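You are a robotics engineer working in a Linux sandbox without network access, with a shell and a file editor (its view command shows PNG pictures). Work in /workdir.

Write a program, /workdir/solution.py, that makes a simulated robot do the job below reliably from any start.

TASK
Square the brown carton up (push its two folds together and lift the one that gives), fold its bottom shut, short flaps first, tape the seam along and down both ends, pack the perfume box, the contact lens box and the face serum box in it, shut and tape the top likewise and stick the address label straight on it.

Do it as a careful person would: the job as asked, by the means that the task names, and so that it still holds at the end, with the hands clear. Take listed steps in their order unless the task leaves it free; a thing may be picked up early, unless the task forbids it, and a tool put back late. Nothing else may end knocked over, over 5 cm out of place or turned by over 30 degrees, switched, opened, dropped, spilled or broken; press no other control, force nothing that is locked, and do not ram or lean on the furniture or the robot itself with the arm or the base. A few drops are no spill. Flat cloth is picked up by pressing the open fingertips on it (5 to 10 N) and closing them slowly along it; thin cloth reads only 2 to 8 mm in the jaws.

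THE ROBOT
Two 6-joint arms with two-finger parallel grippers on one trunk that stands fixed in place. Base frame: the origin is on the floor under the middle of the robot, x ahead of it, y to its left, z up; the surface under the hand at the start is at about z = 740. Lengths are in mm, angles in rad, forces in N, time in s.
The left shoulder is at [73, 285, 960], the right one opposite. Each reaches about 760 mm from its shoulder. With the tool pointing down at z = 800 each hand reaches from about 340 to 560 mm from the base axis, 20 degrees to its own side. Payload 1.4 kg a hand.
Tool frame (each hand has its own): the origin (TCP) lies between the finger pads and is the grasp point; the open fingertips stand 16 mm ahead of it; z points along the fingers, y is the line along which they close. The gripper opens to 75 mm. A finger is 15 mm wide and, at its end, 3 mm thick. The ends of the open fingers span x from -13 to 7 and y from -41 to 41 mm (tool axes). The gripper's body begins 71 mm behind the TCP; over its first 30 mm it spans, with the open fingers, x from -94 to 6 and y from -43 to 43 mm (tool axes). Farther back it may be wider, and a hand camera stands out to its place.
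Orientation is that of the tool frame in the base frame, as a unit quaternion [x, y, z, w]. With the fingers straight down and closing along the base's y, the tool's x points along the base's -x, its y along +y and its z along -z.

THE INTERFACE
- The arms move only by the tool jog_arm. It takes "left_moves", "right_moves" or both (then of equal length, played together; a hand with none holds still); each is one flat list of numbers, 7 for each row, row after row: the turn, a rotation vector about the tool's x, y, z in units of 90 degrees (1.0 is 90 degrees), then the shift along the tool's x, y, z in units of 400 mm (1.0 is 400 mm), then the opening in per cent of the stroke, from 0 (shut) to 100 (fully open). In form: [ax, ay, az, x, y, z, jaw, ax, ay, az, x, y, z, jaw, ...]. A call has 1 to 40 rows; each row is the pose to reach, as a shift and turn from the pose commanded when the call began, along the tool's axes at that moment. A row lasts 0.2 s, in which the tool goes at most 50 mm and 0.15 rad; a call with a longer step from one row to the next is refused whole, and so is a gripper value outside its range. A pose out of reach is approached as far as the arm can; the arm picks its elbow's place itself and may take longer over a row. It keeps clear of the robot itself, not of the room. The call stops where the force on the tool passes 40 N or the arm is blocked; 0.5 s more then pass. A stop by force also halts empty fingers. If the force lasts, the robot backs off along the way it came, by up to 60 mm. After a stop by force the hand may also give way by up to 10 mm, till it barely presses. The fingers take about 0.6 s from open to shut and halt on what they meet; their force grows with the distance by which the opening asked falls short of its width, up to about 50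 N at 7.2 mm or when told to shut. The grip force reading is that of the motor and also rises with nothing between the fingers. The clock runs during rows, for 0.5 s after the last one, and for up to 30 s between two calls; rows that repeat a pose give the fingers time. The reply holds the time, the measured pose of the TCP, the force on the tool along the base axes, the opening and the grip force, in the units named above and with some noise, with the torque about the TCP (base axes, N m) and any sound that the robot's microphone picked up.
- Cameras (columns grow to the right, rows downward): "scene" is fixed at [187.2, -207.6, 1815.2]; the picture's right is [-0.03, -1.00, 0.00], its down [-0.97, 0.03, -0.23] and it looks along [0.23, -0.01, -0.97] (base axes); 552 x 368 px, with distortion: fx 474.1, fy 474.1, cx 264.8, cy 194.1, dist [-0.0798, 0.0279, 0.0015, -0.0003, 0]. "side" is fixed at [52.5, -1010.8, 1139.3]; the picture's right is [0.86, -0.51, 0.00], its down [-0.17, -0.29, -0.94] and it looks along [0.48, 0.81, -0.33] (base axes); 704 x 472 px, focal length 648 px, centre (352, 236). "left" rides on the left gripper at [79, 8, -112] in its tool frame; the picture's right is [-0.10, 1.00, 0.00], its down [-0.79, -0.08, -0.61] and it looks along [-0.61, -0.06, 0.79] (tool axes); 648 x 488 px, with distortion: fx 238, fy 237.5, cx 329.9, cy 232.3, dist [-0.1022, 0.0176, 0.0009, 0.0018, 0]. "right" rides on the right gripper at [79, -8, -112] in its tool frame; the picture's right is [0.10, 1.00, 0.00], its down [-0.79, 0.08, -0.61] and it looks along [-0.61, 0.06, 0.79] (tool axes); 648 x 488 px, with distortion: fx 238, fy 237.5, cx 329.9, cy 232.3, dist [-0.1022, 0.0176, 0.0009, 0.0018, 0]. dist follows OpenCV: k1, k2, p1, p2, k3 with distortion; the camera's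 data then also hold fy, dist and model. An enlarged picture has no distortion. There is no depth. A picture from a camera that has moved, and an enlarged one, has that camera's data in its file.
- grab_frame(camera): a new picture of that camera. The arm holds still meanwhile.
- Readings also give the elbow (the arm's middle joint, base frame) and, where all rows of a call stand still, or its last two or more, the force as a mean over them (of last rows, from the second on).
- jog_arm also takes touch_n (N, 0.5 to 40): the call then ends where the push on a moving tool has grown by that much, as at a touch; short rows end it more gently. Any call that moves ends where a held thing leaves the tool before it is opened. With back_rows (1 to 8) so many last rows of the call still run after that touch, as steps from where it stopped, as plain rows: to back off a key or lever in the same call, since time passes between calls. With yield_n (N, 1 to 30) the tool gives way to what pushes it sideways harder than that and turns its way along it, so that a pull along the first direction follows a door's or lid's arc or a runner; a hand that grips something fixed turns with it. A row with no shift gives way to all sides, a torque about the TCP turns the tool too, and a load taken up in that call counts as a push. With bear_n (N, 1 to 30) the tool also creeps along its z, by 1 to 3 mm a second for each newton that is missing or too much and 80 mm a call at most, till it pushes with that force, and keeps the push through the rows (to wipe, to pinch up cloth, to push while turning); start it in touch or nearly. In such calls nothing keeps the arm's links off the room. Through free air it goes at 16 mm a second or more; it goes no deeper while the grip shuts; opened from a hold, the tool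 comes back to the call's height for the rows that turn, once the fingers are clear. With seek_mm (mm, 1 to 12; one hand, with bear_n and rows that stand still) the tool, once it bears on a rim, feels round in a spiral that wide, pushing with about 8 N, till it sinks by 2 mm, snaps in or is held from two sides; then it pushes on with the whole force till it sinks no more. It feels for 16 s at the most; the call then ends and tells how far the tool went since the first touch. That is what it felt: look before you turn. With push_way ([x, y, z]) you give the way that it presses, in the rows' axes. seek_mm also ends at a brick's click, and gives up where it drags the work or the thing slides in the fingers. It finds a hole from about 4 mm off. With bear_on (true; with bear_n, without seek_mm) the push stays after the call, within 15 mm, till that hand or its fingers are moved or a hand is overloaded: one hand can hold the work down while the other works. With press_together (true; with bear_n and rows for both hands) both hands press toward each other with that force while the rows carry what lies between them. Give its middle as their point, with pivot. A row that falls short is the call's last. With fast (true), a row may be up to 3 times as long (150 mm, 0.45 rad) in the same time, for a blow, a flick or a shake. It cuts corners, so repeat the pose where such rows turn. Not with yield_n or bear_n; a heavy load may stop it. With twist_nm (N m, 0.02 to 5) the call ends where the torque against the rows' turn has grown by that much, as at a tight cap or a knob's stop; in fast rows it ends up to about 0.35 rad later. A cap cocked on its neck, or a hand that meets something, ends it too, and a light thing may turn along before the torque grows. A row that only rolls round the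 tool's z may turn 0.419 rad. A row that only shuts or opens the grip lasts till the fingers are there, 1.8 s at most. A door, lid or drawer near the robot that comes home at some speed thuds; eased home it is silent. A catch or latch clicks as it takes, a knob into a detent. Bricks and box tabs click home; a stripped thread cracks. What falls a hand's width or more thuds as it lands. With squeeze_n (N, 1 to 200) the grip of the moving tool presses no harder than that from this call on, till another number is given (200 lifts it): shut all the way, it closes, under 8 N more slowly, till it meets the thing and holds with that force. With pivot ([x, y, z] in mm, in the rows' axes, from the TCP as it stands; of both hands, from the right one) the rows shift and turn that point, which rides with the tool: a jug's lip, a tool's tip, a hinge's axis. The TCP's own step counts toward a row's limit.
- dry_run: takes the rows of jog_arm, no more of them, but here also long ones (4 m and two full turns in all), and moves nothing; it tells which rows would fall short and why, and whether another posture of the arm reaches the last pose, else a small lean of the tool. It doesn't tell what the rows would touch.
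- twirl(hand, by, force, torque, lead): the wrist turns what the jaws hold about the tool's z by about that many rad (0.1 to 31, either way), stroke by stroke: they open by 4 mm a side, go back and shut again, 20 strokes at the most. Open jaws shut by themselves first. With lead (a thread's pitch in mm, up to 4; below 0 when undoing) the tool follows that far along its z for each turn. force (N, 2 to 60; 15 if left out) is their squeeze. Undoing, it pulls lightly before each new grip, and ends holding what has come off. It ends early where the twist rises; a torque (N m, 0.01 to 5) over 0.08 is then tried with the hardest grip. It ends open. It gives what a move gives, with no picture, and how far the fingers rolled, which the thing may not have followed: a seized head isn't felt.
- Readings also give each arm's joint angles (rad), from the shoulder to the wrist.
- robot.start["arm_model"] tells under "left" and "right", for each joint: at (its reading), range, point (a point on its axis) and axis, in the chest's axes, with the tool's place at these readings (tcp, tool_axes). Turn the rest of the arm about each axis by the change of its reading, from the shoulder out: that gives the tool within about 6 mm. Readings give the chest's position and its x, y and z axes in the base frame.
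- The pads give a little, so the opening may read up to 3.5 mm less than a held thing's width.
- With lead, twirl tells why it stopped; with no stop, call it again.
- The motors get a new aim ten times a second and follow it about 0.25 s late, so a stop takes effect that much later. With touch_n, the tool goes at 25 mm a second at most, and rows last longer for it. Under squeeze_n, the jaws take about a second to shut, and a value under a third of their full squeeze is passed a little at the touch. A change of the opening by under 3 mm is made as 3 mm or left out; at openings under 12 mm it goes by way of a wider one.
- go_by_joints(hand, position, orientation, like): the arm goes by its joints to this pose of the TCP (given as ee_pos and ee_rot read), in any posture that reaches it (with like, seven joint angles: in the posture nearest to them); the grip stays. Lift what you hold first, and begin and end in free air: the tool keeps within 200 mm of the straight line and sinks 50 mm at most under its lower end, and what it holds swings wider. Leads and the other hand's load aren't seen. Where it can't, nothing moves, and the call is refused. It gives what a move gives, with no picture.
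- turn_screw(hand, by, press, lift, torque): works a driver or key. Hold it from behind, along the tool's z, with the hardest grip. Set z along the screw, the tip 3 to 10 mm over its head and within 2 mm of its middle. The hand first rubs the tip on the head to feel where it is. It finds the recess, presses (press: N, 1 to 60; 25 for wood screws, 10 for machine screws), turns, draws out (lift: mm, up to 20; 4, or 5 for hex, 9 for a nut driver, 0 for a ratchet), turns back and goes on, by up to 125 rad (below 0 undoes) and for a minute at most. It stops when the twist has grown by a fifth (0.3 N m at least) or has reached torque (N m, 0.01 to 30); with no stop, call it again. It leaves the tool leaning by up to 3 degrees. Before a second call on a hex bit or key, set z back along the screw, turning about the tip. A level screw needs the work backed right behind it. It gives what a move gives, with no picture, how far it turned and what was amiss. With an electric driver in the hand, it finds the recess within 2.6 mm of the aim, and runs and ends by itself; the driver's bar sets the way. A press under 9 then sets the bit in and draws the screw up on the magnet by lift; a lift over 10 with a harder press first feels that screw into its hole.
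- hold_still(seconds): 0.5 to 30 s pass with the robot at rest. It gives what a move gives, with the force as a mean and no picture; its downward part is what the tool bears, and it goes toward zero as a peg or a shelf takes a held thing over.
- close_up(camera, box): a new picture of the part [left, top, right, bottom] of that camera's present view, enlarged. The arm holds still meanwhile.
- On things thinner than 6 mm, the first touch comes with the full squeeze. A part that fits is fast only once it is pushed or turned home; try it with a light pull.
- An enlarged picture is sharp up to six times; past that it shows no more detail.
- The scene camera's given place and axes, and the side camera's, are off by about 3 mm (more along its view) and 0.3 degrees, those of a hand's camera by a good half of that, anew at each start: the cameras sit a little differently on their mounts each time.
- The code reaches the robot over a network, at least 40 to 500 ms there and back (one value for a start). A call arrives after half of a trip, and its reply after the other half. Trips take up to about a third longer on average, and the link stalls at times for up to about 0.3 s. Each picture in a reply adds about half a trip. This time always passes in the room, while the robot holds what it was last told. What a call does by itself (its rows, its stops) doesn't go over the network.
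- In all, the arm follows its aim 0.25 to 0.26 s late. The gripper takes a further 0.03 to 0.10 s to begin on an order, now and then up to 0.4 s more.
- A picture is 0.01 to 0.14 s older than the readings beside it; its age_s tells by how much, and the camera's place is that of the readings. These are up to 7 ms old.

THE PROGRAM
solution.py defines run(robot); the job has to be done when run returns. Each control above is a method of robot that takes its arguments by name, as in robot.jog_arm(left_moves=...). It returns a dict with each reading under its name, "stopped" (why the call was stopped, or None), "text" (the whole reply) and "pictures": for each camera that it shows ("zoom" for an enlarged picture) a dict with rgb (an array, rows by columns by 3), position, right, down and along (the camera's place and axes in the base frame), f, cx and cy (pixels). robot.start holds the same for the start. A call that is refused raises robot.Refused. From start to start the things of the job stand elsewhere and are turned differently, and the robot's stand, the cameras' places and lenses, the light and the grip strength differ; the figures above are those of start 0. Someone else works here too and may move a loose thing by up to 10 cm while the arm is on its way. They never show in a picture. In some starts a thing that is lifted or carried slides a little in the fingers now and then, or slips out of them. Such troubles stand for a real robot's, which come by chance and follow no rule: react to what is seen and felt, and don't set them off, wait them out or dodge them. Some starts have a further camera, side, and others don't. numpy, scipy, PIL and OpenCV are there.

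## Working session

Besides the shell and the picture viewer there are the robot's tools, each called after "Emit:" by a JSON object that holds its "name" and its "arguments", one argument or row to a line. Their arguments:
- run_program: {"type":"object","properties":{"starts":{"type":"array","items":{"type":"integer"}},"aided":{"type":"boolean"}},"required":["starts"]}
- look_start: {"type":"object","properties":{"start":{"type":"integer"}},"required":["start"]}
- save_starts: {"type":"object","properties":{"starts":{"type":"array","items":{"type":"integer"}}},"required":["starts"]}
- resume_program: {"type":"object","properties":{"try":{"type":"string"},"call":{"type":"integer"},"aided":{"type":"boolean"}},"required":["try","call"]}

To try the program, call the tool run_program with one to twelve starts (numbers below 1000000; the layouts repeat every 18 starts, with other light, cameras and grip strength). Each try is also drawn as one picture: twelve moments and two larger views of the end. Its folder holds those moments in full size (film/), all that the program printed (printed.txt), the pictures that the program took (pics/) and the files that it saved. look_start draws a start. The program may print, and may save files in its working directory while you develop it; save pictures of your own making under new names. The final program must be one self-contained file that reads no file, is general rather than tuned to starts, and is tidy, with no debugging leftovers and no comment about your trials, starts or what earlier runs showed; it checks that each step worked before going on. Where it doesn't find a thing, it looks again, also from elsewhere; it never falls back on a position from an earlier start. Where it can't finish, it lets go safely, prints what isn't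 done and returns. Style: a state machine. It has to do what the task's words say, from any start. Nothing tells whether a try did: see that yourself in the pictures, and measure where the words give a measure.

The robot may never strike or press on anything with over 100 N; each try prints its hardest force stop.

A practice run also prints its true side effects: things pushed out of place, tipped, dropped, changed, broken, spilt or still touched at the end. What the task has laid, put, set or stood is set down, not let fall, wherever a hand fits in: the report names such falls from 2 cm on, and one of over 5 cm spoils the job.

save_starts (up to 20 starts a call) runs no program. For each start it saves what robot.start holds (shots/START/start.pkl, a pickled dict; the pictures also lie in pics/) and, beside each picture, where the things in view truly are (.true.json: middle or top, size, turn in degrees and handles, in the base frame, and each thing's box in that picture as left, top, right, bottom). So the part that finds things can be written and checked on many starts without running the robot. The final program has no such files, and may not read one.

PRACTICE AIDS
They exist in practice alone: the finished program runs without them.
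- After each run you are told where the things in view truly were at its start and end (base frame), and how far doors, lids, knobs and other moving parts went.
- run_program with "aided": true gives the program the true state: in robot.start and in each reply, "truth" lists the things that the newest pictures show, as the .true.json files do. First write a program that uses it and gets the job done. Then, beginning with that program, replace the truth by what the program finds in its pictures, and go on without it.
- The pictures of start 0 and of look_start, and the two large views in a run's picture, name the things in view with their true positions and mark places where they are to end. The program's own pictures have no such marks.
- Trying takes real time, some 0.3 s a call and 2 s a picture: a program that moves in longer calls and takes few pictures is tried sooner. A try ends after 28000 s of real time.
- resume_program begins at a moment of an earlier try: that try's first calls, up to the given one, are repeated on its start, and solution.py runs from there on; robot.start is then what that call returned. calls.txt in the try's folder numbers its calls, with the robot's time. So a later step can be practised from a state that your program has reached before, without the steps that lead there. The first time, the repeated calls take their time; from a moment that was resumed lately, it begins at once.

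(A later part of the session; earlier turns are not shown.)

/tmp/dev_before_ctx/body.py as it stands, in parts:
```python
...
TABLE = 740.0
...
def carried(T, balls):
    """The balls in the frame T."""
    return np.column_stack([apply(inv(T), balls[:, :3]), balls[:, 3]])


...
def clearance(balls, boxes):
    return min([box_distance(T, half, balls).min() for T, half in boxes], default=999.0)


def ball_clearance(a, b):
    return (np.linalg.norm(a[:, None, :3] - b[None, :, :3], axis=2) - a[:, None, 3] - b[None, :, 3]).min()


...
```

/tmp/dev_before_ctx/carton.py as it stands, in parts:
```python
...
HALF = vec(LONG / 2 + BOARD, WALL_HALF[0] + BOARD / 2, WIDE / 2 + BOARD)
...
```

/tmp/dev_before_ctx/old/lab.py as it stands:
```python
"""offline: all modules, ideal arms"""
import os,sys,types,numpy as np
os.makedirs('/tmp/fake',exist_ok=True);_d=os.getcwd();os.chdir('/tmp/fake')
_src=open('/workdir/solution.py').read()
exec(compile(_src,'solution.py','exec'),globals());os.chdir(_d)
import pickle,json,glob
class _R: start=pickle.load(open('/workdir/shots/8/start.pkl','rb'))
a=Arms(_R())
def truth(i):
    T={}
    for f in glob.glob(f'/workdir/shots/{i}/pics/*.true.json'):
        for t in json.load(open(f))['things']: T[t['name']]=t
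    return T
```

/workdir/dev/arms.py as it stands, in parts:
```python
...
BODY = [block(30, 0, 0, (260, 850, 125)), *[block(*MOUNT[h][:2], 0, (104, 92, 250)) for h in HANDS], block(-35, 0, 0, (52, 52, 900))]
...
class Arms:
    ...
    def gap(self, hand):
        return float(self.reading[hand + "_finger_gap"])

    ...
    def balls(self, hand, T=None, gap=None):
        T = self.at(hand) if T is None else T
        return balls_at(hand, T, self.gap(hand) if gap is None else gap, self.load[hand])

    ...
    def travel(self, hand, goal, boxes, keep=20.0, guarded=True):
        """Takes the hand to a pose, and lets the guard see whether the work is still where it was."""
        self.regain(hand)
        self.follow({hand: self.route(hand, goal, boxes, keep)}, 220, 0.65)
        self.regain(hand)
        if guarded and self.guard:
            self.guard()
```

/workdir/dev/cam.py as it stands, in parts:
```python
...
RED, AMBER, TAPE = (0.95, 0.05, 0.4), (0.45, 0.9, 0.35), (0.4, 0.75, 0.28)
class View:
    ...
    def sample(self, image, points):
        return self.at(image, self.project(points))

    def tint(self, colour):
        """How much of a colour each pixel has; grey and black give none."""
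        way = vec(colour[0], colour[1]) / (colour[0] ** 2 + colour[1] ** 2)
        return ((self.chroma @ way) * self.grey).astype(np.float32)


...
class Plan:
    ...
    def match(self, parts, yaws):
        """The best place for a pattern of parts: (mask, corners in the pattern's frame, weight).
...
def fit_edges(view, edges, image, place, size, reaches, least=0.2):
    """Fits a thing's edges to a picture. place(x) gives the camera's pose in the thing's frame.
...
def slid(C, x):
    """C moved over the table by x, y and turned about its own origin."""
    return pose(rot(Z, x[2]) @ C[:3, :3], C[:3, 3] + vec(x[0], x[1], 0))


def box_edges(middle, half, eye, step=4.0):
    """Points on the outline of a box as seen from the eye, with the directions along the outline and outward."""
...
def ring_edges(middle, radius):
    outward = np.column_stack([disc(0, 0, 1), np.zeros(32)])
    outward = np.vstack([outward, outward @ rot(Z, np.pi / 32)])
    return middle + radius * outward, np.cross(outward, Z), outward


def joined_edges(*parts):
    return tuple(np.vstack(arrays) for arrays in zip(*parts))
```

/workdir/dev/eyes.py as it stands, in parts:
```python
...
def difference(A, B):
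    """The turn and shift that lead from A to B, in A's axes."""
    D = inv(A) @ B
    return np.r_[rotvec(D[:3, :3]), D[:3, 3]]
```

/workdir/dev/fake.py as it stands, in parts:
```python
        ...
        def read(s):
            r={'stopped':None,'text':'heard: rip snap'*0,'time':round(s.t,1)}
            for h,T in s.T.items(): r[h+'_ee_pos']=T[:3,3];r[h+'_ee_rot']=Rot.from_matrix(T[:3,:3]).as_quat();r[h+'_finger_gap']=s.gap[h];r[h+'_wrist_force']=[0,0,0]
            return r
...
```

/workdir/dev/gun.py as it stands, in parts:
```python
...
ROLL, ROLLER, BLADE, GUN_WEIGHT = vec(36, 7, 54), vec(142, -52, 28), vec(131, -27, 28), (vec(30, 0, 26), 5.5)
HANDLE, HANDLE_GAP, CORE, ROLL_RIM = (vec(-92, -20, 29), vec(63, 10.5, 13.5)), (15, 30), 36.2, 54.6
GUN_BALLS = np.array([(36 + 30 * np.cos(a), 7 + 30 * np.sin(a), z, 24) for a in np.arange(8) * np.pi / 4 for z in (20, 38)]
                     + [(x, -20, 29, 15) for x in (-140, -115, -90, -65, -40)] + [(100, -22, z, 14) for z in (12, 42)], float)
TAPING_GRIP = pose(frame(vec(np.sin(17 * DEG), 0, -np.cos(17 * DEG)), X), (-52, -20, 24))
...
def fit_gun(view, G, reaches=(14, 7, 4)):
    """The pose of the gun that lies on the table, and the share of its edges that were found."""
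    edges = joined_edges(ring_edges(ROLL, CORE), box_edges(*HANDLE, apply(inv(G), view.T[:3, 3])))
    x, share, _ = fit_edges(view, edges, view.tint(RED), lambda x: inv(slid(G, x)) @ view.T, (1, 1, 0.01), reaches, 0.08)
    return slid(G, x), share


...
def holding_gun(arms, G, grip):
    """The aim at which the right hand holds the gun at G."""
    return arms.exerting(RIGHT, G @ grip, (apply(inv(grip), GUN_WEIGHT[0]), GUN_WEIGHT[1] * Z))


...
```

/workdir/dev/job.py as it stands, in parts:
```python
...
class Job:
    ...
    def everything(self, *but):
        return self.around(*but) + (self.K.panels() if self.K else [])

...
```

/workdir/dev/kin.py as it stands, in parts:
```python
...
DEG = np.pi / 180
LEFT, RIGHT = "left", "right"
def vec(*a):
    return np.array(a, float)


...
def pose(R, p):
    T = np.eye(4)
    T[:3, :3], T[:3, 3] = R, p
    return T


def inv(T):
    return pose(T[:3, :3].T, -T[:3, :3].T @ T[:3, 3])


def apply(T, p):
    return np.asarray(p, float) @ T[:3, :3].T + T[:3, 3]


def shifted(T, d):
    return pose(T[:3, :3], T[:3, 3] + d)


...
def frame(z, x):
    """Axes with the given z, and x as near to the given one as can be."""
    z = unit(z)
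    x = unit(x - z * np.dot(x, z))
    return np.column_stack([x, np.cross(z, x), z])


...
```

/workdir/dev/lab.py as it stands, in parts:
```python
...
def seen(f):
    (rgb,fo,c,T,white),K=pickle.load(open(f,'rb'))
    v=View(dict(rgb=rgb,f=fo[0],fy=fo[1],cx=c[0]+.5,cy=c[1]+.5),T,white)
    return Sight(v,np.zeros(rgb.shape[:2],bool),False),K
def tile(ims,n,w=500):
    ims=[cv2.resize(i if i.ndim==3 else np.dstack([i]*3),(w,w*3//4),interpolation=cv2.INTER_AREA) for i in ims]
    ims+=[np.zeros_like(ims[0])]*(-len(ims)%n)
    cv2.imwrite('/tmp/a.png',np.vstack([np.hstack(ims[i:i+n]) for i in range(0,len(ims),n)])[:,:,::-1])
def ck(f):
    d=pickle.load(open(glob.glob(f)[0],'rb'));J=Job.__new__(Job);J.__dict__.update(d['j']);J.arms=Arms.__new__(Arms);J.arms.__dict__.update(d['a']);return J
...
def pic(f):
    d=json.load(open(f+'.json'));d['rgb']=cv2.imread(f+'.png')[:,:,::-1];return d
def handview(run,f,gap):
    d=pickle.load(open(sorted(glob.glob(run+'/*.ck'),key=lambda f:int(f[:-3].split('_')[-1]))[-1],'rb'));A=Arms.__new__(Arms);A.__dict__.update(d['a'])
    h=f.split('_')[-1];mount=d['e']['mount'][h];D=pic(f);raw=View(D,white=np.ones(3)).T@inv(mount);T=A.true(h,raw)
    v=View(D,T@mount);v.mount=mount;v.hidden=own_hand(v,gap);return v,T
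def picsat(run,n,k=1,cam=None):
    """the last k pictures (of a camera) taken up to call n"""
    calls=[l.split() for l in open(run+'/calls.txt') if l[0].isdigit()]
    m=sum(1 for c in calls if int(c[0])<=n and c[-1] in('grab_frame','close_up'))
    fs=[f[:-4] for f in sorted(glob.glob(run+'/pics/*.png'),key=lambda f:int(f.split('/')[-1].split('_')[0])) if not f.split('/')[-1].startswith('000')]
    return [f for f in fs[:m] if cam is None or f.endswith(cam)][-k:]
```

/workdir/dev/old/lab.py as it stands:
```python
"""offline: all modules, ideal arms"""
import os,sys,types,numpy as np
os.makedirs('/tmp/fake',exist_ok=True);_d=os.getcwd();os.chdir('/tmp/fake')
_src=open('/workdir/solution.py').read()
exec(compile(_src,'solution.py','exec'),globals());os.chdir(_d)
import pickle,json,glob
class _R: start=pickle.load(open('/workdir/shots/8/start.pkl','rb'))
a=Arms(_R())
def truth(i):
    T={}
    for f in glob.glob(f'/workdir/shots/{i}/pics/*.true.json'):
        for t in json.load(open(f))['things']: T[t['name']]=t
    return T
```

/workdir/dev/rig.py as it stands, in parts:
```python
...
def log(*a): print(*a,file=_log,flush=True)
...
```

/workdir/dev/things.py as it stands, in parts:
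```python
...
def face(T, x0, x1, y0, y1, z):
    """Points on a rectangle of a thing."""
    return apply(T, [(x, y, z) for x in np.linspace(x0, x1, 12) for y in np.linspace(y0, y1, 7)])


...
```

View /tmp/a.png

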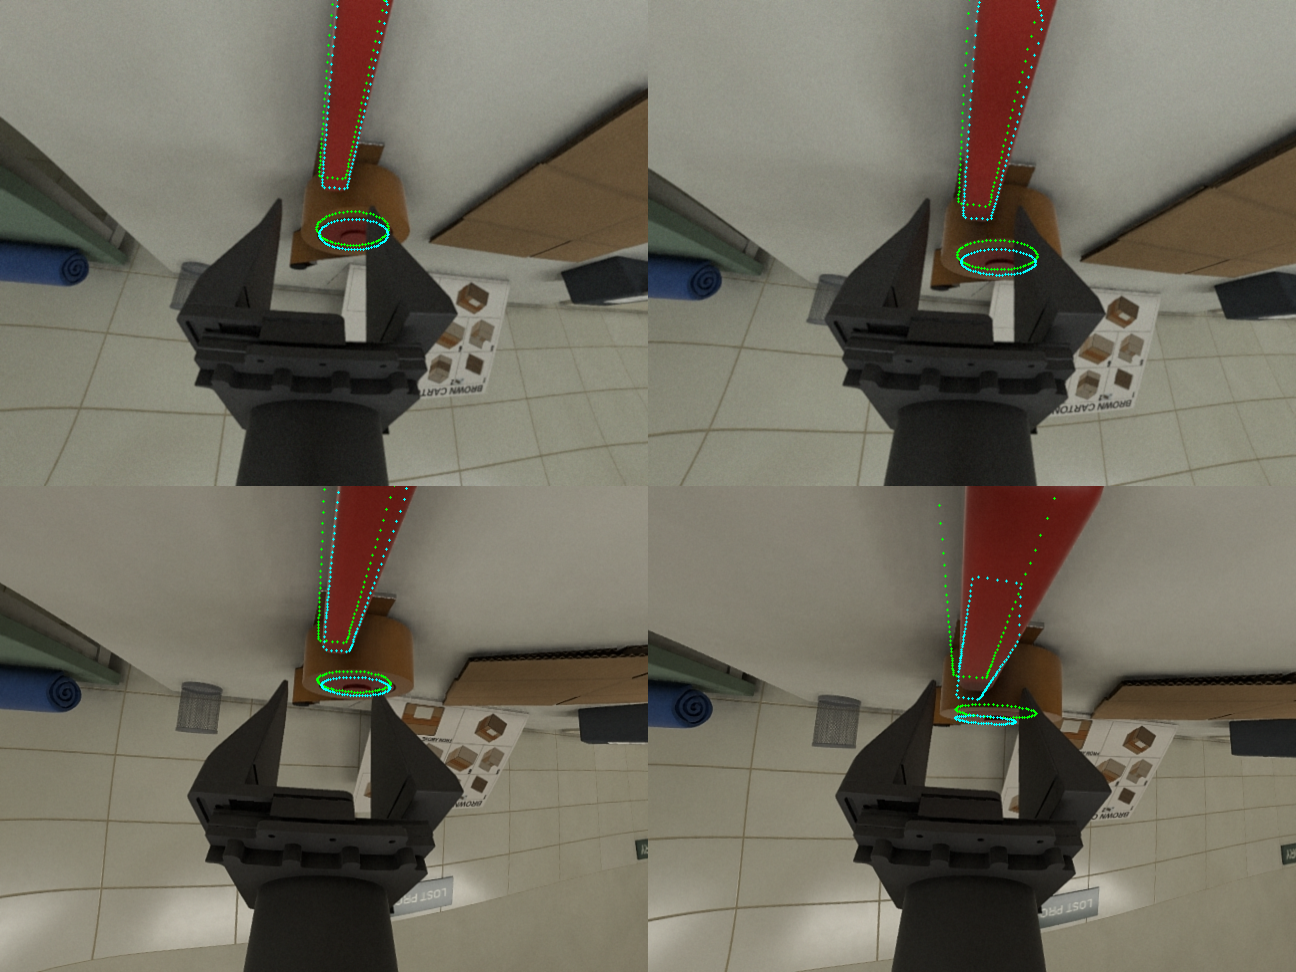

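```bash
cd /workdir; cat > /tmp/e.py <<'E'
exec(open('dev/lab.py').read())
def fit4(view,G,reaches):
    edges=joined_edges(ring_edges(ROLL,CORE),box_edges(*HANDLE,apply(inv(G),view.T[:3,3])))
    m=lambda x:shifted(slid(G,x),x[3]*Z)
    x,share,N=fit_edges(view,edges,view.tint(RED),lambda x:inv(m(x))@view.T,(1,1,0.01,1),reaches,0.08)
    return m(x),share,N
import re
out=[]
for run in sorted(glob.glob('runs/089*'))+sorted(glob.glob('runs/086*'))[:6]:
    L=open(run+'/log.txt').read().split('\n');n=None;done=0
    st=[(i,int(re.search(r'n=(\d+)',l)[1]),l.split()[0]) for i,l in enumerate(L) if re.match(r'\w+ n=',l)]
    for (i,n,name),(j,n2,_) in zip(st,st[1:]):
        if name in('clear_table','tidy') and any(l.startswith('  . gun [') for l in L[i:j]) and done<2:
            done+=1;G=ck(f'{run}/{name}_{n}.ck').G
            a_=set(picsat(run,n,999,'right'));fs=[f for f in picsat(run,n2,999,'right') if f not in a_][:2];s=''
            G3=G4=G
            for f in fs:
                v,T=handview(run,f,55);G3,s3=fit_gun(v,G3,(24,12,6,3));G4,s4,N=fit4(v,G4,(24,12,6,3))
                s+=f' | 3: {(inv(G)@G3)[:2,3].round()} {s3:.2f} 4: {(inv(G)@G4)[:3,3].round()} {s4:.2f}'
            print(run[5:],name[:4],G[:2,3].round(),(inv(G)@T)[[0,0],[2,0]],s)
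E
python3 /tmp/e.py
```

```text
089_start1009 clea [ 537. -537.] [ 0.6 -0.8]  | 3: [ 5. -3.] 0.63 4: [-1. -3.  2.] 0.64 | 3: [ 4. -2.] 0.55 4: [-8. -2.  3.] 0.60
089_start1009 tidy [ 530. -544.] [ 0.6 -0.8]  | 3: [ 4. -2.] 0.60 4: [-4. -3.  4.] 0.57 | 3: [10. -1.] 0.42 4: [ 4. -3.  4.] 0.45
089_start1011 clea [ 590. -564.] [ 0.6 -0.8]  | 3: [-2.  3.] 0.59 4: [-8.  3.  3.] 0.57 | 3: [-1.  5.] 0.51 4: [-10.   4.   3.] 0.55
089_start1017 clea [ 480. -593.] [ 0.4 -0.9]  | 3: [ 3. -6.] 0.64 4: [-2. -6.  3.] 0.66 | 3: [ 7. -8.] 0.51 4: [-5. -8.  5.] 0.57
089_start1017 tidy [ 470. -596.] [ 0.4 -0.9]  | 3: [9. 0.] 0.57 4: [4. 0. 3.] 0.59 | 3: [14.  1.] 0.48 4: [-1.  0.  6.] 0.51
089_start1020 clea [ 527. -574.] [ 0.4 -0.9]  | 3: [12.  3.] 0.61 4: [1. 3. 6.] 0.64 | 3: [18.  4.] 0.53 4: [1. 3. 7.] 0.59
089_start1020 clea [ 529. -574.] [ 0.4 -0.9]  | 3: [12.  3.] 0.61 4: [2. 2. 5.] 0.66 | 3: [20.  4.] 0.51 4: [1. 3. 7.] 0.56
089_start1022 clea [ 463. -513.] [ 0.4 -0.9]  | 3: [-6.  1.] 0.61 4: [-3.  1. -1.] 0.64 | 3: [-7. -0.] 0.59 4: [-7. -0.  0.] 0.59
089_start1025 clea [ 477. -693.] [ 0.7 -0.7]  | 3: [16.  5.] 0.53 4: [-2.  4.  6.] 0.64 | 3: [31.  5.] 0.22 4: [-7.  4.  6.] 0.42
089_start1025 clea [ 489. -691.] [ 0.7 -0.7]  | 3: [17.  5.] 0.54 4: [-1.  4.  5.] 0.64 | 3: [30.  6.] 0.24 4: [-3.  4.  6.] 0.45
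089_start47 clea [ 426. -526.] [ 0.4 -0.9]  | 3: [1. 2.] 0.66 4: [1. 2. 0.] 0.65 | 3: [2. 2.] 0.65 4: [-3.  2.  2.] 0.64
089_start66 clea [ 517. -573.] [ 0.4 -0.9]  | 3: [-4. -1.] 0.61 4: [-5. -1.  1.] 0.62 | 3: [-3. -1.] 0.59 4: [-9. -2.  2.] 0.60
089_start66 tidy [ 515. -576.] [ 0.6 -0.8]  | 3: [5. 0.] 0.43 4: [ 9.  1. -2.] 0.44 | 3: [5. 1.] 0.47 4: [-5. -0.  3.] 0.53
089_start67 clea [ 436. -469.] [ 0.4 -0.9]  | 3: [3. 0.] 0.64 4: [1. 0. 1.] 0.64 | 3: [4. 1.] 0.60 4: [-2.  1.  3.] 0.64
089_start67 tidy [ 432. -479.] [ 0.4 -0.9]  | 3: [0. 5.] 0.61 4: [-2.  4.  1.] 0.61 | 3: [1. 5.] 0.53 4: [-5.  4.  3.] 0.55
089_start69 clea [ 405. -513.] [ 0.4 -0.9]  | 3: [ 1. -0.] 0.65 4: [-0. -0.  1.] 0.65 | 3: [ 3. -0.] 0.61 4: [-2. -0.  2.] 0.64
089_start89 clea [ 479. -700.] [ 0.7 -0.7]  | 3: [6. 5.] 0.46 4: [-5.  4.  4.] 0.48 | 3: [-0.  6.] 0.28 4: [14.  5.  3.] 0.43
089_start89 clea [ 478. -698.] [ 0.7 -0.7]  | 3: [5. 5.] 0.57 4: [-2.  4.  3.] 0.59 | 3: [-0.  6.] 0.27 4: [0. 5. 3.] 0.45
086_start36 clea [ 447. -608.] [ 0.4 -0.9]  | 3: [ 9. -3.] 0.69 4: [ 6. -3.  2.] 0.69 | 3: [13. -2.] 0.59 4: [ 4. -3.  4.] 0.63
086_start36 tidy [ 443. -634.] [ 0.4 -0.9]  | 3: [ 9. -7.] 0.66 4: [ 3. -7.  3.] 0.70 | 3: [13. -6.] 0.54 4: [ 2. -7.  4.] 0.59
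086_start40 clea [ 418. -471.] [ 0.4 -0.9]  | 3: [-9. -4.] 0.56 4: [-6. -4. -2.] 0.59 | 3: [-11.  -5.] 0.54 4: [-4. -4. -3.] 0.62
086_start40 tidy [ 423. -469.] [ 0.4 -0.9]  | 3: [-13.  -4.] 0.34 4: [ 12.  -4. -15.] 0.54 | 3: [-15.  -5.] 0.53 4: [-7. -4. -3.] 0.59
086_start47 clea [ 426. -526.] [ 0.4 -0.9]  | 3: [1. 1.] 0.65 4: [1. 1. 0.] 0.65 | 3: [3. 1.] 0.66 4: [2. 1. 0.] 0.65
086_start62 clea [ 460. -495.] [ 0.4 -0.9]  | 3: [ 4. -5.] 0.69 4: [ 4. -5.  0.] 0.69 | 3: [ 5. -5.] 0.61 4: [ 2. -5.  1.] 0.59
086_start66 clea [ 517. -573.] [ 0.4 -0.9]  | 3: [-4. -0.] 0.61 4: [-5. -0.  1.] 0.61 | 3: [-4. -1.] 0.59 4: [-9. -2.  2.] 0.61
086_start67 clea [ 436. -469.] [ 0.4 -0.9]  | 3: [ 3. -0.] 0.64 4: [ 0. -0.  2.] 0.65 | 3: [3. 0.] 0.56 4: [-4.  0.  3.] 0.60
```

```bash
cd /workdir; cat dev/tape.py; for s in 1020 69 1011; do echo == $s; grep -v 'true\|TROUBLE\|flat' runs/089_start$s/log.txt | awk '/^tape n=/{p=1} p' | tr '\n' '|' | sed 's/  */ /g; s/| \.rip//g' | grep -o '\(grip [^|]*\|pin [^|]*\|TEXT[^;]*\|tape [0-9][^|]*\|tape n=[0-9]*\|\.snap\|\.thud\|seen[^|]*\|regrip[^|]*\)' | head -24 | tr '\n' '|'; echo; done
```

```text
# ---------------------------------------------------------------- taping

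PAST_END, TAIL, HEELED = HALF[0] + 12, 46.0, 60.0


def gun_at(K, s, u, beta):
    """The gun with its roller s to the left of the carton's middle and u over its top, tilted by beta from hanging."""
    nose = -Z * np.cos(beta * DEG) - K.left * np.sin(beta * DEG)
    return placed(frame(-K.far, nose), K.middle + s * K.left + (HALF[1] + u) * Z, ROLLER)


def straddle_posture(arms, K, boxes):
    """The open left hand astride the seam; at(height)."""

    def at(lean, up):
        return placed(leaning(K.left, lean, K.left), K.middle + 60 * K.left + (WALL_HALF[0] + BOARD / 2 + up) * Z, (5, 0, 16))

    return choose(arms, LEFT, at, (35, 45, 25), lambda at: [(at(up), boxes, []) for up in (70, 0)], 75, 12)


def pin_posture(arms, K, grip, boxes):
    """The left fingertips on the far flap, out of the gun's way; at(height)."""
    sweep = np.vstack([arms.balls(RIGHT, gun_at(K, *stop) @ grip, 22) for stop in
                       ((0, 12, 0), (50, 12, 10), (100, 5, 30), (125, 10, 46), (120, -55, 50), (125, -55, 15))])

    def at(option, up):
        s, lean, way, spin = option
        away = K.left * np.cos(way * DEG) + K.far * np.sin(way * DEG)
        return placed(leaning(away, lean, away) @ rot(Z, spin * DEG), K.middle + s * K.left + 56 * K.far + (HALF[1] + up) * Z, (3, 0, 16))

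    options = choices((20, 0, 40), (45, 38), (45, 60, 75), (-45, -70, -90))
    return choose(arms, LEFT, at, options, lambda at: [(at(up), boxes, []) for up in (30, -12)], 0, 20, sweep)


def taping_spare(arms, K, boxes):
    """The least room that the hands have in taping a carton that stands there."""
    held, arms.load[RIGHT] = arms.load[RIGHT], carried(TAPING_GRIP, GUN_BALLS)
    stops = ((-160, -45, -30), (-PAST_END, -TAIL, -30), (-PAST_END, 25, -15), (-60, 12, -6), (0, 12, 0), (45, 12, 10), (95, 12, 30),
             (PAST_END + 10, 15, 50), (PAST_END - 25, -TAIL, HEELED), (PAST_END, -TAIL, 26), (HALF[0] + 45, 60, 15))
    steps = [(gun_at(K, *stop) @ TAPING_GRIP, boxes, []) for stop in stops]
    wrist = max(arms.solve(RIGHT, T)[0][4] for T, _, _ in steps) / DEG
    spare = [score(arms, RIGHT, steps, 22, None, 20, -np.inf) - 8, 2 * (163 - wrist)]
    if min(spare) > -10:
        spare += [straddle_posture(arms, K, boxes).spare - 6, pin_posture(arms, K, TAPING_GRIP, boxes).spare - 10]
    arms.load[RIGHT] = held
    return min(spare)


class Taper:
    """Lays one strip with the gun in the right hand, from the right end wall over the seam to the left one.

    A stop of the roller is (s, u, beta, along, up): its place as in gun_at, and its push in newtons.
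    """

    def __init__(self, arms, eyes, K, grip, boxes):
        self.arms, self.eyes, self.K, self.grip, self.boxes = arms, eyes, K, grip, boxes
        self.axes = np.column_stack([K.far, K.left, Z])
        self.aside = 0.0

    def aim(self, s, u, beta, along=0, up=0):
        pushes = (GUN_WEIGHT[0], GUN_WEIGHT[1] * Z), (ROLLER, along * self.K.left + up * Z)
        T = shifted(gun_at(self.K, s, u, beta), self.aside * self.K.far) @ self.grip
        return self.arms.exerting(RIGHT, T, *[(apply(inv(self.grip), p), force) for p, force in pushes])

    def lead(self, *stop, speed=30):
        """Takes the roller to a stop and tells where it got to: beyond the seam, to the left, above the top."""
        arms = self.arms
        arms.move(RIGHT, self.aim(*stop), speed=speed)
        where = (apply(arms.at(RIGHT) @ inv(self.grip), ROLLER) - self.K.middle) @ self.axes - HALF[1] * Z
        self.aside -= 0.4 * np.clip(where[0], -6, 6)
        self.grip = check_grip(arms, self.eyes, self.grip)
        G = arms.at(RIGHT) @ inv(self.grip)
        where = (apply(G, ROLLER) - self.K.middle) @ self.axes - HALF[1] * Z
        0 and note("roller", np.round(stop).astype(int), where, (G[:3, 2] @ self.axes)[1:] / DEG, "grip", difference(TAPING_GRIP, self.grip)[1] / DEG, self.grip[[0, 2], 3], self.aside)
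        return where

    def reach(self, s, u, beta, way, there):
        """Leads the roller on, against the tape's pull, till it is there."""
        for pull in (0.5, 2, 3.5, 5):
            if there(self.lead(s, u, beta, *np.multiply(way, pull))):
                return
        raise Trouble("the roller didn't get round the corner")

    def flatten(self):
        arms = self.arms
        at = need(straddle_posture(arms, self.K, self.boxes), "hold the flaps down")
        arms.grip(LEFT, STROKE, squeeze_n=200)
        arms.travel(LEFT, at(75), self.boxes + self.K.panels(), keep=10)
        for up, gap in ((40, 75), (28, 72), (18, 62), (9, 50), (3, 40), (0, 36)):
            arms.jaw[LEFT] = gap / STROKE * 100
            arms.press_through({LEFT: [at(up)]})
        arms.move(LEFT, arms.exerting(LEFT, arms.aim(LEFT), (TIP, -9 * Z)), speed=40)
        note("flat", arms.miss(LEFT, at(0)) @ self.axes, arms.felt(LEFT, TIP) @ self.axes)
        self.K.flaps[self.K.upper][:] = np.pi / 2
        return at

    def stick(self):
        """Presses the tape's end on the right wall and rolls up it; the tape is heard once it holds."""
        for push in (6, 8, 11):
            self.lead(-PAST_END - 22, -TAIL, -30, speed=60)
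            self.lead(-PAST_END - 10, -TAIL, -30, speed=60)
            self.arms.heard = ""
            self.lead(-PAST_END, -TAIL, -30, push, 0)
            self.lead(-PAST_END, -26, -26, push, 1)
            self.lead(-PAST_END, -8, -22, push - 1, 1.5)
            if "rip" in self.arms.heard:
                return
        raise Trouble("the tape didn't stick to the end wall")

    def pin(self, at):
        """Moves the left hand out of the seam's way, and holds the carton down with it."""
        arms = self.arms
        arms.grip(LEFT, 0)
        arms.travel(LEFT, at(30), self.boxes + self.K.panels(), keep=10, guarded=False)
        arms.move(LEFT, at(2), speed=50)
        before = arms.miss(LEFT, at(0))
        arms.move(LEFT, arms.exerting(LEFT, at(0), (TIP, -15 * Z)), speed=40)
        sway = (arms.miss(LEFT, at(0)) - before) @ self.K.far
        note("pin", before @ self.axes, arms.miss(LEFT, at(0)) @ self.axes, arms.felt(LEFT, TIP) @ self.axes)
        if abs(sway) > 6 and self.K.upper == BOTTOM:
            self.K.T = shifted(self.K.T, sway * self.K.far)

    def cut(self):
        """Tips the gun till its blade bites."""
        self.arms.heard = ""
        for beta in (48, 40, 32, 24):
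            blade = gun_at(self.K, 0, 0, beta)[:3, :3] @ (BLADE - ROLLER) @ self.K.left
            self.lead(HALF[0] + max(12, -blade), -TAIL, beta, -4.5, -1.5, speed=40)
            if "snap" in self.arms.heard:
                return

    def lay(self):
        arms = self.arms
        pin = need(pin_posture(arms, self.K, self.grip, self.boxes), "hold the carton down", -4)
        arms.travel(RIGHT, self.aim(-160, -TAIL, -30), self.boxes + self.K.panels(), keep=20)
        astride = self.flatten()
        self.grip = check_grip(arms, self.eyes, self.grip)
        self.stick()
        self.reach(-PAST_END, 20, -15, (0, 1), lambda where: where[2] > 15)
        self.reach(-100, 18, -12, (1, 0.3), lambda where: where[1] > -106 and where[2] > 11)
        for s in (-95, -72, -48, -24, 0):
            self.lead(s, 12, s / 10, 0.7, -7)
        arms.move(LEFT, shifted(astride(45), 15 * self.K.left), speed=60)
        self.pin(pin)
        for s, beta in ((24, 5), (48, 12), (72, 21), (94, 30)):
            self.lead(s, 12, beta, 0.7, -7)
        self.lead(102, 13, 36, 0.7, 0)
        self.reach(PAST_END + 6, 13, 50, (1, 0), lambda where: where[1] > PAST_END + 2)
        self.reach(PAST_END + 6, -3, HEELED, (0.3, -1), lambda where: where[2] < 0)
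        for u in (-10, -28, -TAIL):
            self.lead(PAST_END, u, HEELED, -6, -1.5)
        self.cut()
        self.lead(HALF[0] + 55, -TAIL, 30)
        self.lead(HALF[0] + 55, 60, 20, speed=60)
        arms.travel(RIGHT, self.aim(-100, 60, -10), self.boxes + self.K.panels(), keep=20, guarded=False)
        arms.move(LEFT, pin(30), speed=50)


def tape_share(view, T, x0, x1):
    """The share of a band along a face's middle that has the tape's colour, or is yellower than the board on both sides."""
    yellow = view.chroma @ np.float32((0.37, 0.93))
    board = max(np.median(view.sample(yellow, face(T, x0, x1, y, y + 14, 0)[None])) for y in (-54, 40))
    return shows(view, view.mask(TAPE) | (yellow > board + 0.08), face(T, x0, x1, -17, 17, 0))[0]


def seam_taped(view, K):
    """The share of the seam's length along which the picture shows tape."""
    top = pose(frame(Z, K.left), K.middle + HALF[1] * Z)
    return np.mean([tape_share(view, top, s - 8, s + 8) > 0.5 for s in np.linspace(-90, 90, 10)])


def tail_taped(arms, eyes, K, hand, boxes):
    """The share of tape, as the hand's camera sees it, on the upper part of the end wall on its side."""
    own = SIDE[hand] * K.left
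    wall = pose(frame(own, -Z), K.middle + HALF[0] * own + HALF[1] * Z)
    eyes.go_looking(hand, wall[:3, 3] - 20 * Z, -own - 0.8 * Z, (200, 240, 170), boxes)
    view = eyes.look(hand)
    keep(view, "tail")
    return tape_share(view, wall, 6, 30)
== 1020
tape n=614|grip [ 0. -0.4 0. -1.9 3.4 1.8]|pin [1.2 1.4 2.9] [-0.4 2.2 -3.6] [ 1.6 1.1 -12.3], rip|.snap|tape n=707|.thud|TEXT[708] stopped in row 16 (right hand): the held thing left the tool|seen 380 -140 S yaw 42 skew 90 [90 90 90 90] 0.97|tape n=721|seen 380 -140 S yaw 42 skew 90 [90 90 90 90] 0.97|tape 0.2 1.0 1.0|tape n=728|seen 380 -140 S yaw 42 skew 90 [79 90 57 90] 0.97|tape n=748|seen 380 -140 S yaw 42 skew 90 [79 90 57 90] 0.97|tape n=767|seen 380 -140 S yaw 42 skew 90 [79 90 57 90] 0.97|tape n=787|seen 380 -140 S yaw 42 skew 90 [79 90 57 90] 0.97|tape n=800|
== 69
tape n=793|seen 362 -140 U yaw 36 skew 90 [42 87 43 87] 0.96|tape n=830|seen 362 -140 U yaw 36 skew 90 [42 87 43 87] 0.96|tape n=867|seen 362 -140 U yaw 36 skew 90 [42 87 43 87] 0.96|tape n=904|seen 362 -140 U yaw 36 skew 90 [42 87 43 87] 0.96|tape n=941|seen 362 -140 U yaw 36 skew 90 [42 87 43 87] 0.96|tape n=978|
== 1011
tape n=403|grip [ 0. 0.1 0. -0.7 -0. 1.3]|pin [1.8 0.9 2.8] [ 1. 2.1 -2.7] [ 1.5 0.9 -13.8], rip|.snap|tape n=498|seen 389 -140 S yaw 47 skew 90 [90 90 90 90] 0.9|tape 0.2 1.0 1.0|tape n=513|grip [0. 0.2 0. 0.7 0. 0.6]|pin [ 1.4 -0.4 2.7] [ 0.1 0.6 -2.7] [ 1.6 1.2 -12.8], rip|.snap|tape n=606|seen 390 -137 S yaw 48 skew 90 [90 90 90 90] 0.9|tape 0.2 1.0|tape n=618|grip [ 0. -0. 0. 1.8 0.1 1.3]|pin [ 0.9 -0.9 1.7] [ 2.1 -0.2 -3.1] [ 1.2 1.2 -13.2], rip, rip|.snap|tape n=712|seen 391 -133 S yaw 50 skew 90 [90 90 90 90] 0.9|tape 0.3 1.0|tape n=724|grip [ 0. 0.4 0. -0.4 -0.1 2.8]|pin [0.8 1.3 3.2] [ 0. 2.7 -3.6] [ 1.3 0.7 -12.6],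 rip|
```

```bash
cd /workdir; cat > /tmp/e.py <<'E'
exec(open('dev/lab.py').read())
ims=[]
for run,n in(('runs/089_start1011',513),('runs/089_start1020',728)):
    fs=sorted(glob.glob(run+'/see*.pkl'));ts=sorted(glob.glob(run+'/v*_tail.png'));k=int(ts[0].split('/v')[-1][:3])-1
    S,K=seen(f'{run}/see{k:03d}.pkl');v=S.view;ims.append(v.rgb)
    top=pose(frame(Z,K.left),K.middle+HALF[1]*Z)
    for y in(-50,-30,-12,0,12,30,50):
        p=face(top,-80,80,y-3,y+3,0);print(y,np.median(v.sample(v.chroma,p[None])[0],0).round(2).tolist(),np.median(v.sample(v.grey,p[None])).round(2))
run='runs/089_start1020'
for f in picsat(run,712,4,'right')[-4:]: ims.append(pic(f)['rgb']);print(f)
tile(ims,3,480)
E
python3 /tmp/e.py; grep -n 'TEXT\|^check_tape\|^tape' runs/089_start69/log.txt | head
```

```text
-50 [0.20000000298023224, 0.28999999165534973] 0.69
-30 [0.20000000298023224, 0.28999999165534973] 0.69
-12 [0.23000000417232513, 0.23000000417232513] 0.83
0 [0.23000000417232513, 0.2199999988079071] 0.84
12 [0.2199999988079071, 0.20999999344348907] 0.85
30 [0.1899999976158142, 0.28999999165534973] 0.71
50 [0.1899999976158142, 0.28999999165534973] 0.71
-50 [0.20000000298023224, 0.2800000011920929] 0.67
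-30 [0.20000000298023224, 0.2800000011920929] 0.67
-12 [0.27000001072883606, 0.23000000417232513] 0.81
0 [0.27000001072883606, 0.2199999988079071] 0.82
12 [0.25999999046325684, 0.20999999344348907] 0.82
30 [0.20000000298023224, 0.2800000011920929] 0.7
50 [0.20000000298023224, 0.27000001072883606] 0.69
runs/089_start1020/pics/742_right
runs/089_start1020/pics/744_right
runs/089_start1020/pics/746_right
runs/089_start1020/pics/748_right
118:check_tape n=413 t=819 cpu=48
120:   TEXT[414] stopped in row 18 (right hand): the held thing left the tool; the commanded pose is now the measured one
124:check_tape n=444 t=894 cpu=55
242:tape n=793 t=1696 cpu=111
246:tape n=830 t=1824 cpu=121
250:tape n=867 t=1952 cpu=131
254:tape n=904 t=2079 cpu=140
258:tape n=941 t=2206 cpu=150
262:tape n=978 t=2334 cpu=159
```

View /tmp/a.png

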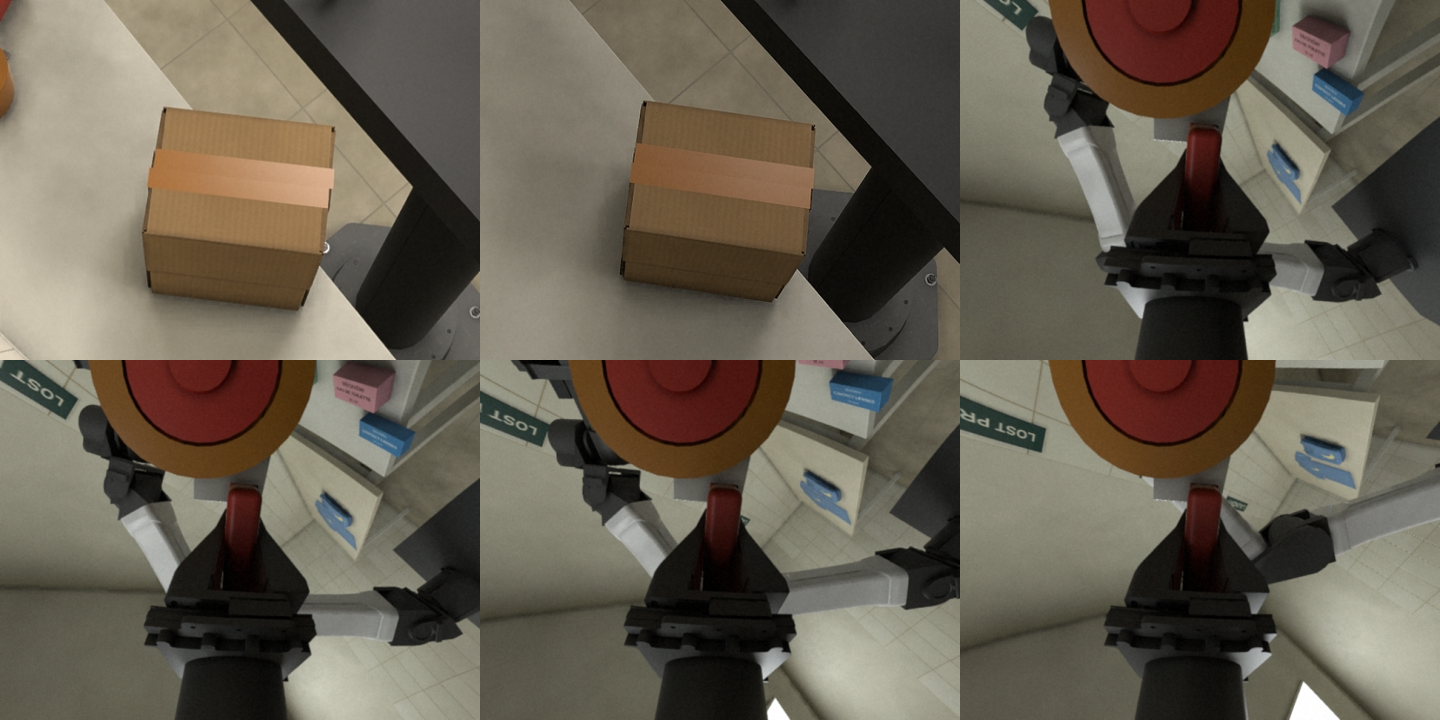

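```bash
cd /workdir; cat > /tmp/e.py <<'E'
exec(open('dev/lab.py').read())
ims=[]
for run,n in(('runs/089_start69',829),('runs/089_start1020',752)):
    f=picsat(run,n,1,'scene')[0];ims.append(pic(f)['rgb'])
    for f in picsat(run,n,2,'right')[-2:]: ims.append(pic(f)['rgb']);print(f)
tile(ims,3,520)
E
python3 /tmp/e.py; grep -l 'left the tool' runs/0[78]*/log.txt | while read f; do echo $f $(grep -B3 -A1 'left the tool;' $f | grep -o '^[a-z_]* n=[0-9]* t=[0-9]*\|row [0-9]* ([a-z]*\|\[.[a-z_].*\]' | tr '\n' ' ' | cut -c1-260); done
```

```text
runs/089_start69/pics/879_right
runs/089_start69/pics/883_right
runs/089_start1020/pics/771_right
runs/089_start1020/pics/778_right
runs/076_start8/log.txt pack n=415 t=740 row 6 (left ['take', 'pick']
runs/083_start40/log.txt row 3 (left ['put_aside', 'take', 'pick']
runs/083_start42/log.txt row 7 (left row 4 (left row 8 (left row 8 (left ['see', 'see', 'park', 'travel'] row 8 (left row 7 (left row 4 (left row 8 (left row 8 (left ['see', 'see', 'park', 'travel'] row 8 (left
runs/083_start47/log.txt row 5 (left ['put_aside', 'take', 'pick']
runs/085_start45/log.txt row 6 (left row 6 (left ['take', 'pick', 'move', 'follow', 'play']
runs/085_start62/log.txt row 24 (right row 24 (right ['return_gun', 'put_gun', 'travel', 'follow', 'play']
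runs/086_start36/log.txt row 7 (right row 7 (right ['put_aside', 'take', 'pick', 'move', 'follow', 'play']
runs/086_start69/log.txt check_tape n=414 t=815 row 25 (right row 25 (right ['return_gun', 'put_gun', 'travel', 'follow', 'play'] row 7 (left row 7 (left ['put_aside', 'take', 'pick', 'move', 'follow', 'play'] row 6 (left row 6 (left ['take', 'pick', 'move', 'follow', 'play']
runs/086_start77/log.txt row 7 (left row 7 (left ['put_aside', 'take', 'pick', 'move', 'follow', 'play'] row 7 (left row 7 (left ['take', 'pick', 'move', 'follow', 'play']
runs/089_start1020/log.txt check_tape n=707 t=1214 row 16 (right row 16 (right ['return_gun', 'put_gun', 'travel', 'follow', 'play']
runs/089_start69/log.txt check_tape n=413 t=819 row 18 (right row 18 (right ['return_gun', 'put_gun', 'travel', 'follow', 'play']
```

View /tmp/a.png

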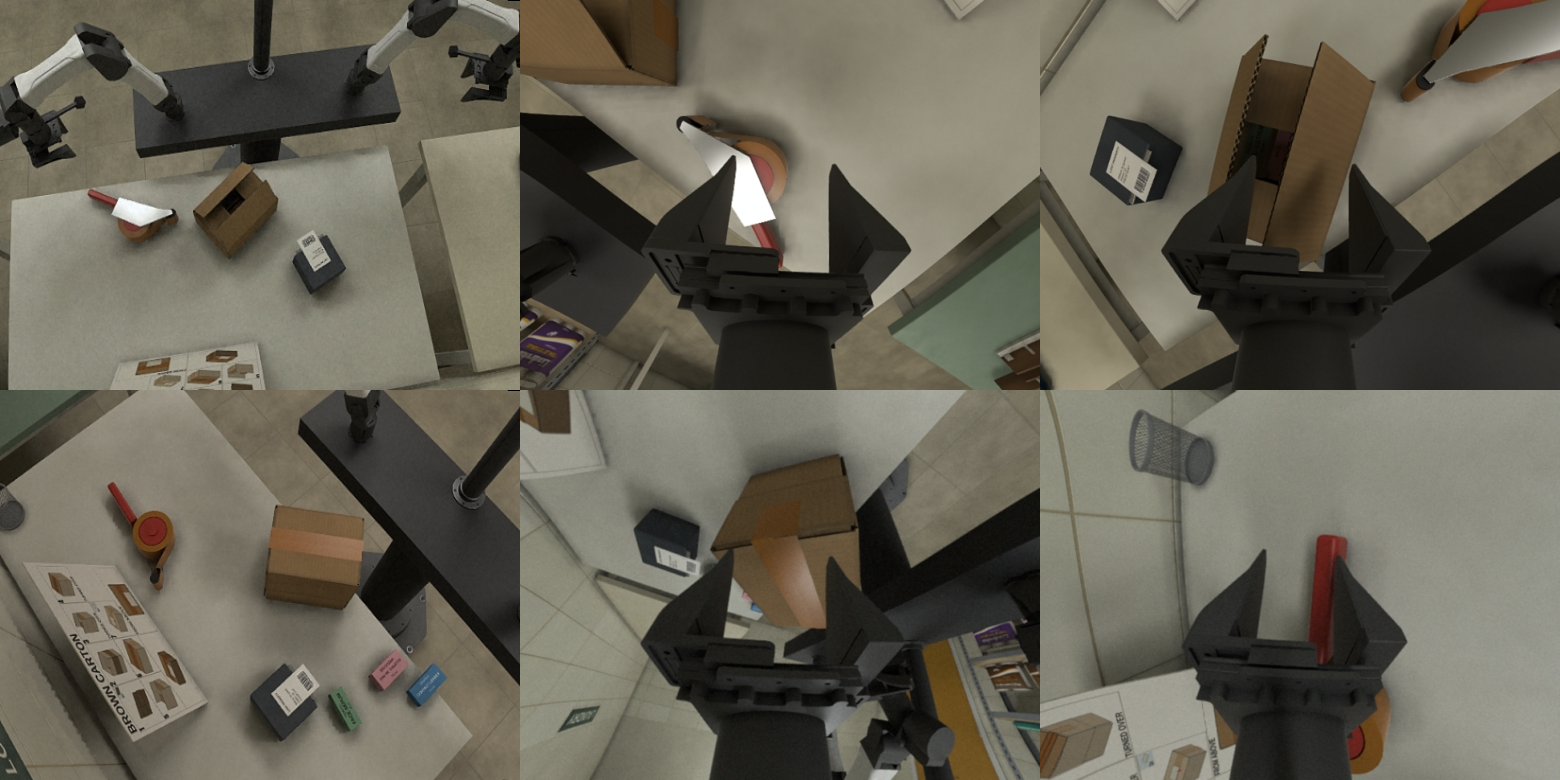

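```bash
cd /workdir; cat > /tmp/e.py <<'E'
exec(open('dev/lab.py').read())
for run,n,row in(('runs/089_start1020',707,16),('runs/089_start69',413,18),('runs/086_start69',414,25),('runs/089_start1011',498,0),('runs/089_start47',0,0)):
    J=ck(f'{run}/check_tape_{n or "4??"}.ck');A=J.arms;got=[]
    A.play=lambda paths,*a,**k:got.append(paths[RIGHT])
    A.travel(RIGHT,holding_gun(A,shifted(J.G,45*Z),J.grip),J.everything('gun'),keep=15,guarded=False)
    P=got[0];print(run,len(P),'rows; slip at',row,'gap',A.gap(RIGHT),'grasp',A.reading['right_grasp_force'],(difference(TAPING_GRIP,J.grip)/vec(DEG,DEG,DEG,1,1,1)).round(1))
    for i in range(0,len(P),3 if row else 5):
        G=P[i]@inv(J.grip);b=carried(inv(G),GUN_BALLS)
        print('  ',i+1,G[:3,3].round(),'up in gun',G[2,:3].round(2).tolist(),'low',round((b[:,2]-b[:,3]).min()-TABLE),'clear',round(clearance(b,J.everything('gun')+BODY)),'left',round(ball_clearance(b,A.balls(LEFT))))
E
python3 /tmp/e.py
```

```text
runs/089_start1020 28 rows; slip at 16 gap 21.8 grasp 57.7 [ 0.  -0.3  0.  -1.8  3.2  2. ]
   1 [ 524. -261. 1117.] up in gun [-0.98, -0.19, -0.02] low 268 clear 87 left 121
   4 [ 524. -297. 1081.] up in gun [-0.88, -0.46, 0.11] low 250 clear 79 left 138
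   7 [ 522. -332. 1050.] up in gun [-0.71, -0.65, 0.27] low 233 clear 75 left 150
   10 [ 520. -365. 1023.] up in gun [-0.49, -0.75, 0.44] low 219 clear 74 left 163
   13 [ 518. -400.  998.] up in gun [-0.27, -0.75, 0.61] low 209 clear 96 left 183
   16 [ 516. -439.  972.] up in gun [-0.08, -0.65, 0.76] low 197 clear 94 left 222
   19 [ 511. -481.  943.] up in gun [0.05, -0.48, 0.88] low 181 clear 70 left 282
   22 [ 500. -528.  908.] up in gun [0.11, -0.26, 0.96] low 157 clear 52 left 350
   25 [ 480. -575.  867.] up in gun [0.08, -0.04, 1.0] low 123 clear 74 left 413
   28 [ 535. -584.  799.] up in gun [0.06, -0.0, 1.0] low 55 clear 60 left 448
runs/089_start69 26 rows; slip at 18 gap 21.8 grasp 57.4 [ 0.  -0.6  0.   0.3  0.4  1. ]
   1 [ 499. -266. 1115.] up in gun [-0.98, -0.19, -0.02] low 266 clear 75 left 120
   4 [ 496. -298. 1067.] up in gun [-0.88, -0.46, 0.11] low 237 clear 65 left 137
   7 [ 489. -326. 1026.] up in gun [-0.7, -0.66, 0.27] low 209 clear 50 left 145
   10 [ 482. -353.  990.] up in gun [-0.48, -0.76, 0.44] low 186 clear 48 left 153
   13 [ 476. -381.  956.] up in gun [-0.25, -0.75, 0.61] low 167 clear 60 left 170
   16 [ 468. -410.  922.] up in gun [-0.06, -0.65, 0.76] low 147 clear 73 left 203
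   19 [ 458. -443.  887.] up in gun [0.07, -0.47, 0.88] low 125 clear 77 left 255
   22 [ 442. -476.  848.] up in gun [0.11, -0.26, 0.96] low 97 clear 65 left 303
   25 [ 418. -510.  804.] up in gun [0.08, -0.04, 1.0] low 60 clear 71 left 357
runs/086_start69 26 rows; slip at 25 gap 21.8 grasp 57.6 [ 0.   0.9  0.  -3.1  0.2  2.2]
   1 [ 498. -267. 1115.] up in gun [-0.98, -0.19, -0.02] low 266 clear 76 left 121
   4 [ 494. -299. 1066.] up in gun [-0.88, -0.46, 0.11] low 236 clear 64 left 137
   7 [ 486. -327. 1025.] up in gun [-0.7, -0.66, 0.27] low 207 clear 47 left 145
   10 [ 479. -354.  988.] up in gun [-0.49, -0.75, 0.44] low 184 clear 45 left 153
   13 [ 471. -381.  954.] up in gun [-0.27, -0.75, 0.61] low 166 clear 57 left 169
   16 [ 464. -410.  921.] up in gun [-0.07, -0.65, 0.76] low 146 clear 69 left 202
   19 [ 453. -442.  886.] up in gun [0.06, -0.47, 0.88] low 124 clear 81 left 254
   22 [ 438. -475.  847.] up in gun [0.11, -0.26, 0.96] low 97 clear 70 left 301
   25 [ 413. -508.  805.] up in gun [0.08, -0.04, 1.0] low 61 clear 76 left 354
runs/089_start1011 27 rows; slip at 0 gap 21.8 grasp 53.9 [ 0.   0.   0.  -0.9 -0.9  1.4]
   1 [ 536. -250. 1116.] up in gun [-0.98, -0.19, -0.02] low 267 clear 94 left 121
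   6 [ 538. -303. 1052.] up in gun [-0.77, -0.61, 0.2] low 231 clear 66 left 142
   11 [ 540. -353. 1000.] up in gun [-0.41, -0.78, 0.47] low 200 clear 72 left 163
   16 [ 544. -411.  948.] up in gun [-0.07, -0.68, 0.73] low 171 clear 101 left 210
   21 [ 543. -481.  886.] up in gun [0.12, -0.38, 0.92] low 131 clear 109 left 317
   26 [ 519. -560.  808.] up in gun [0.08, -0.04, 1.0] low 64 clear 104 left 419Traceback (most recent call last):
  File "/tmp/e.py", line 3, in <module>
    J=ck(f'{run}/check_tape_{n or "4??"}.ck');A=J.arms;got=[]
  File "<string>", line 23, in ck
IndexError: list index out of range
```

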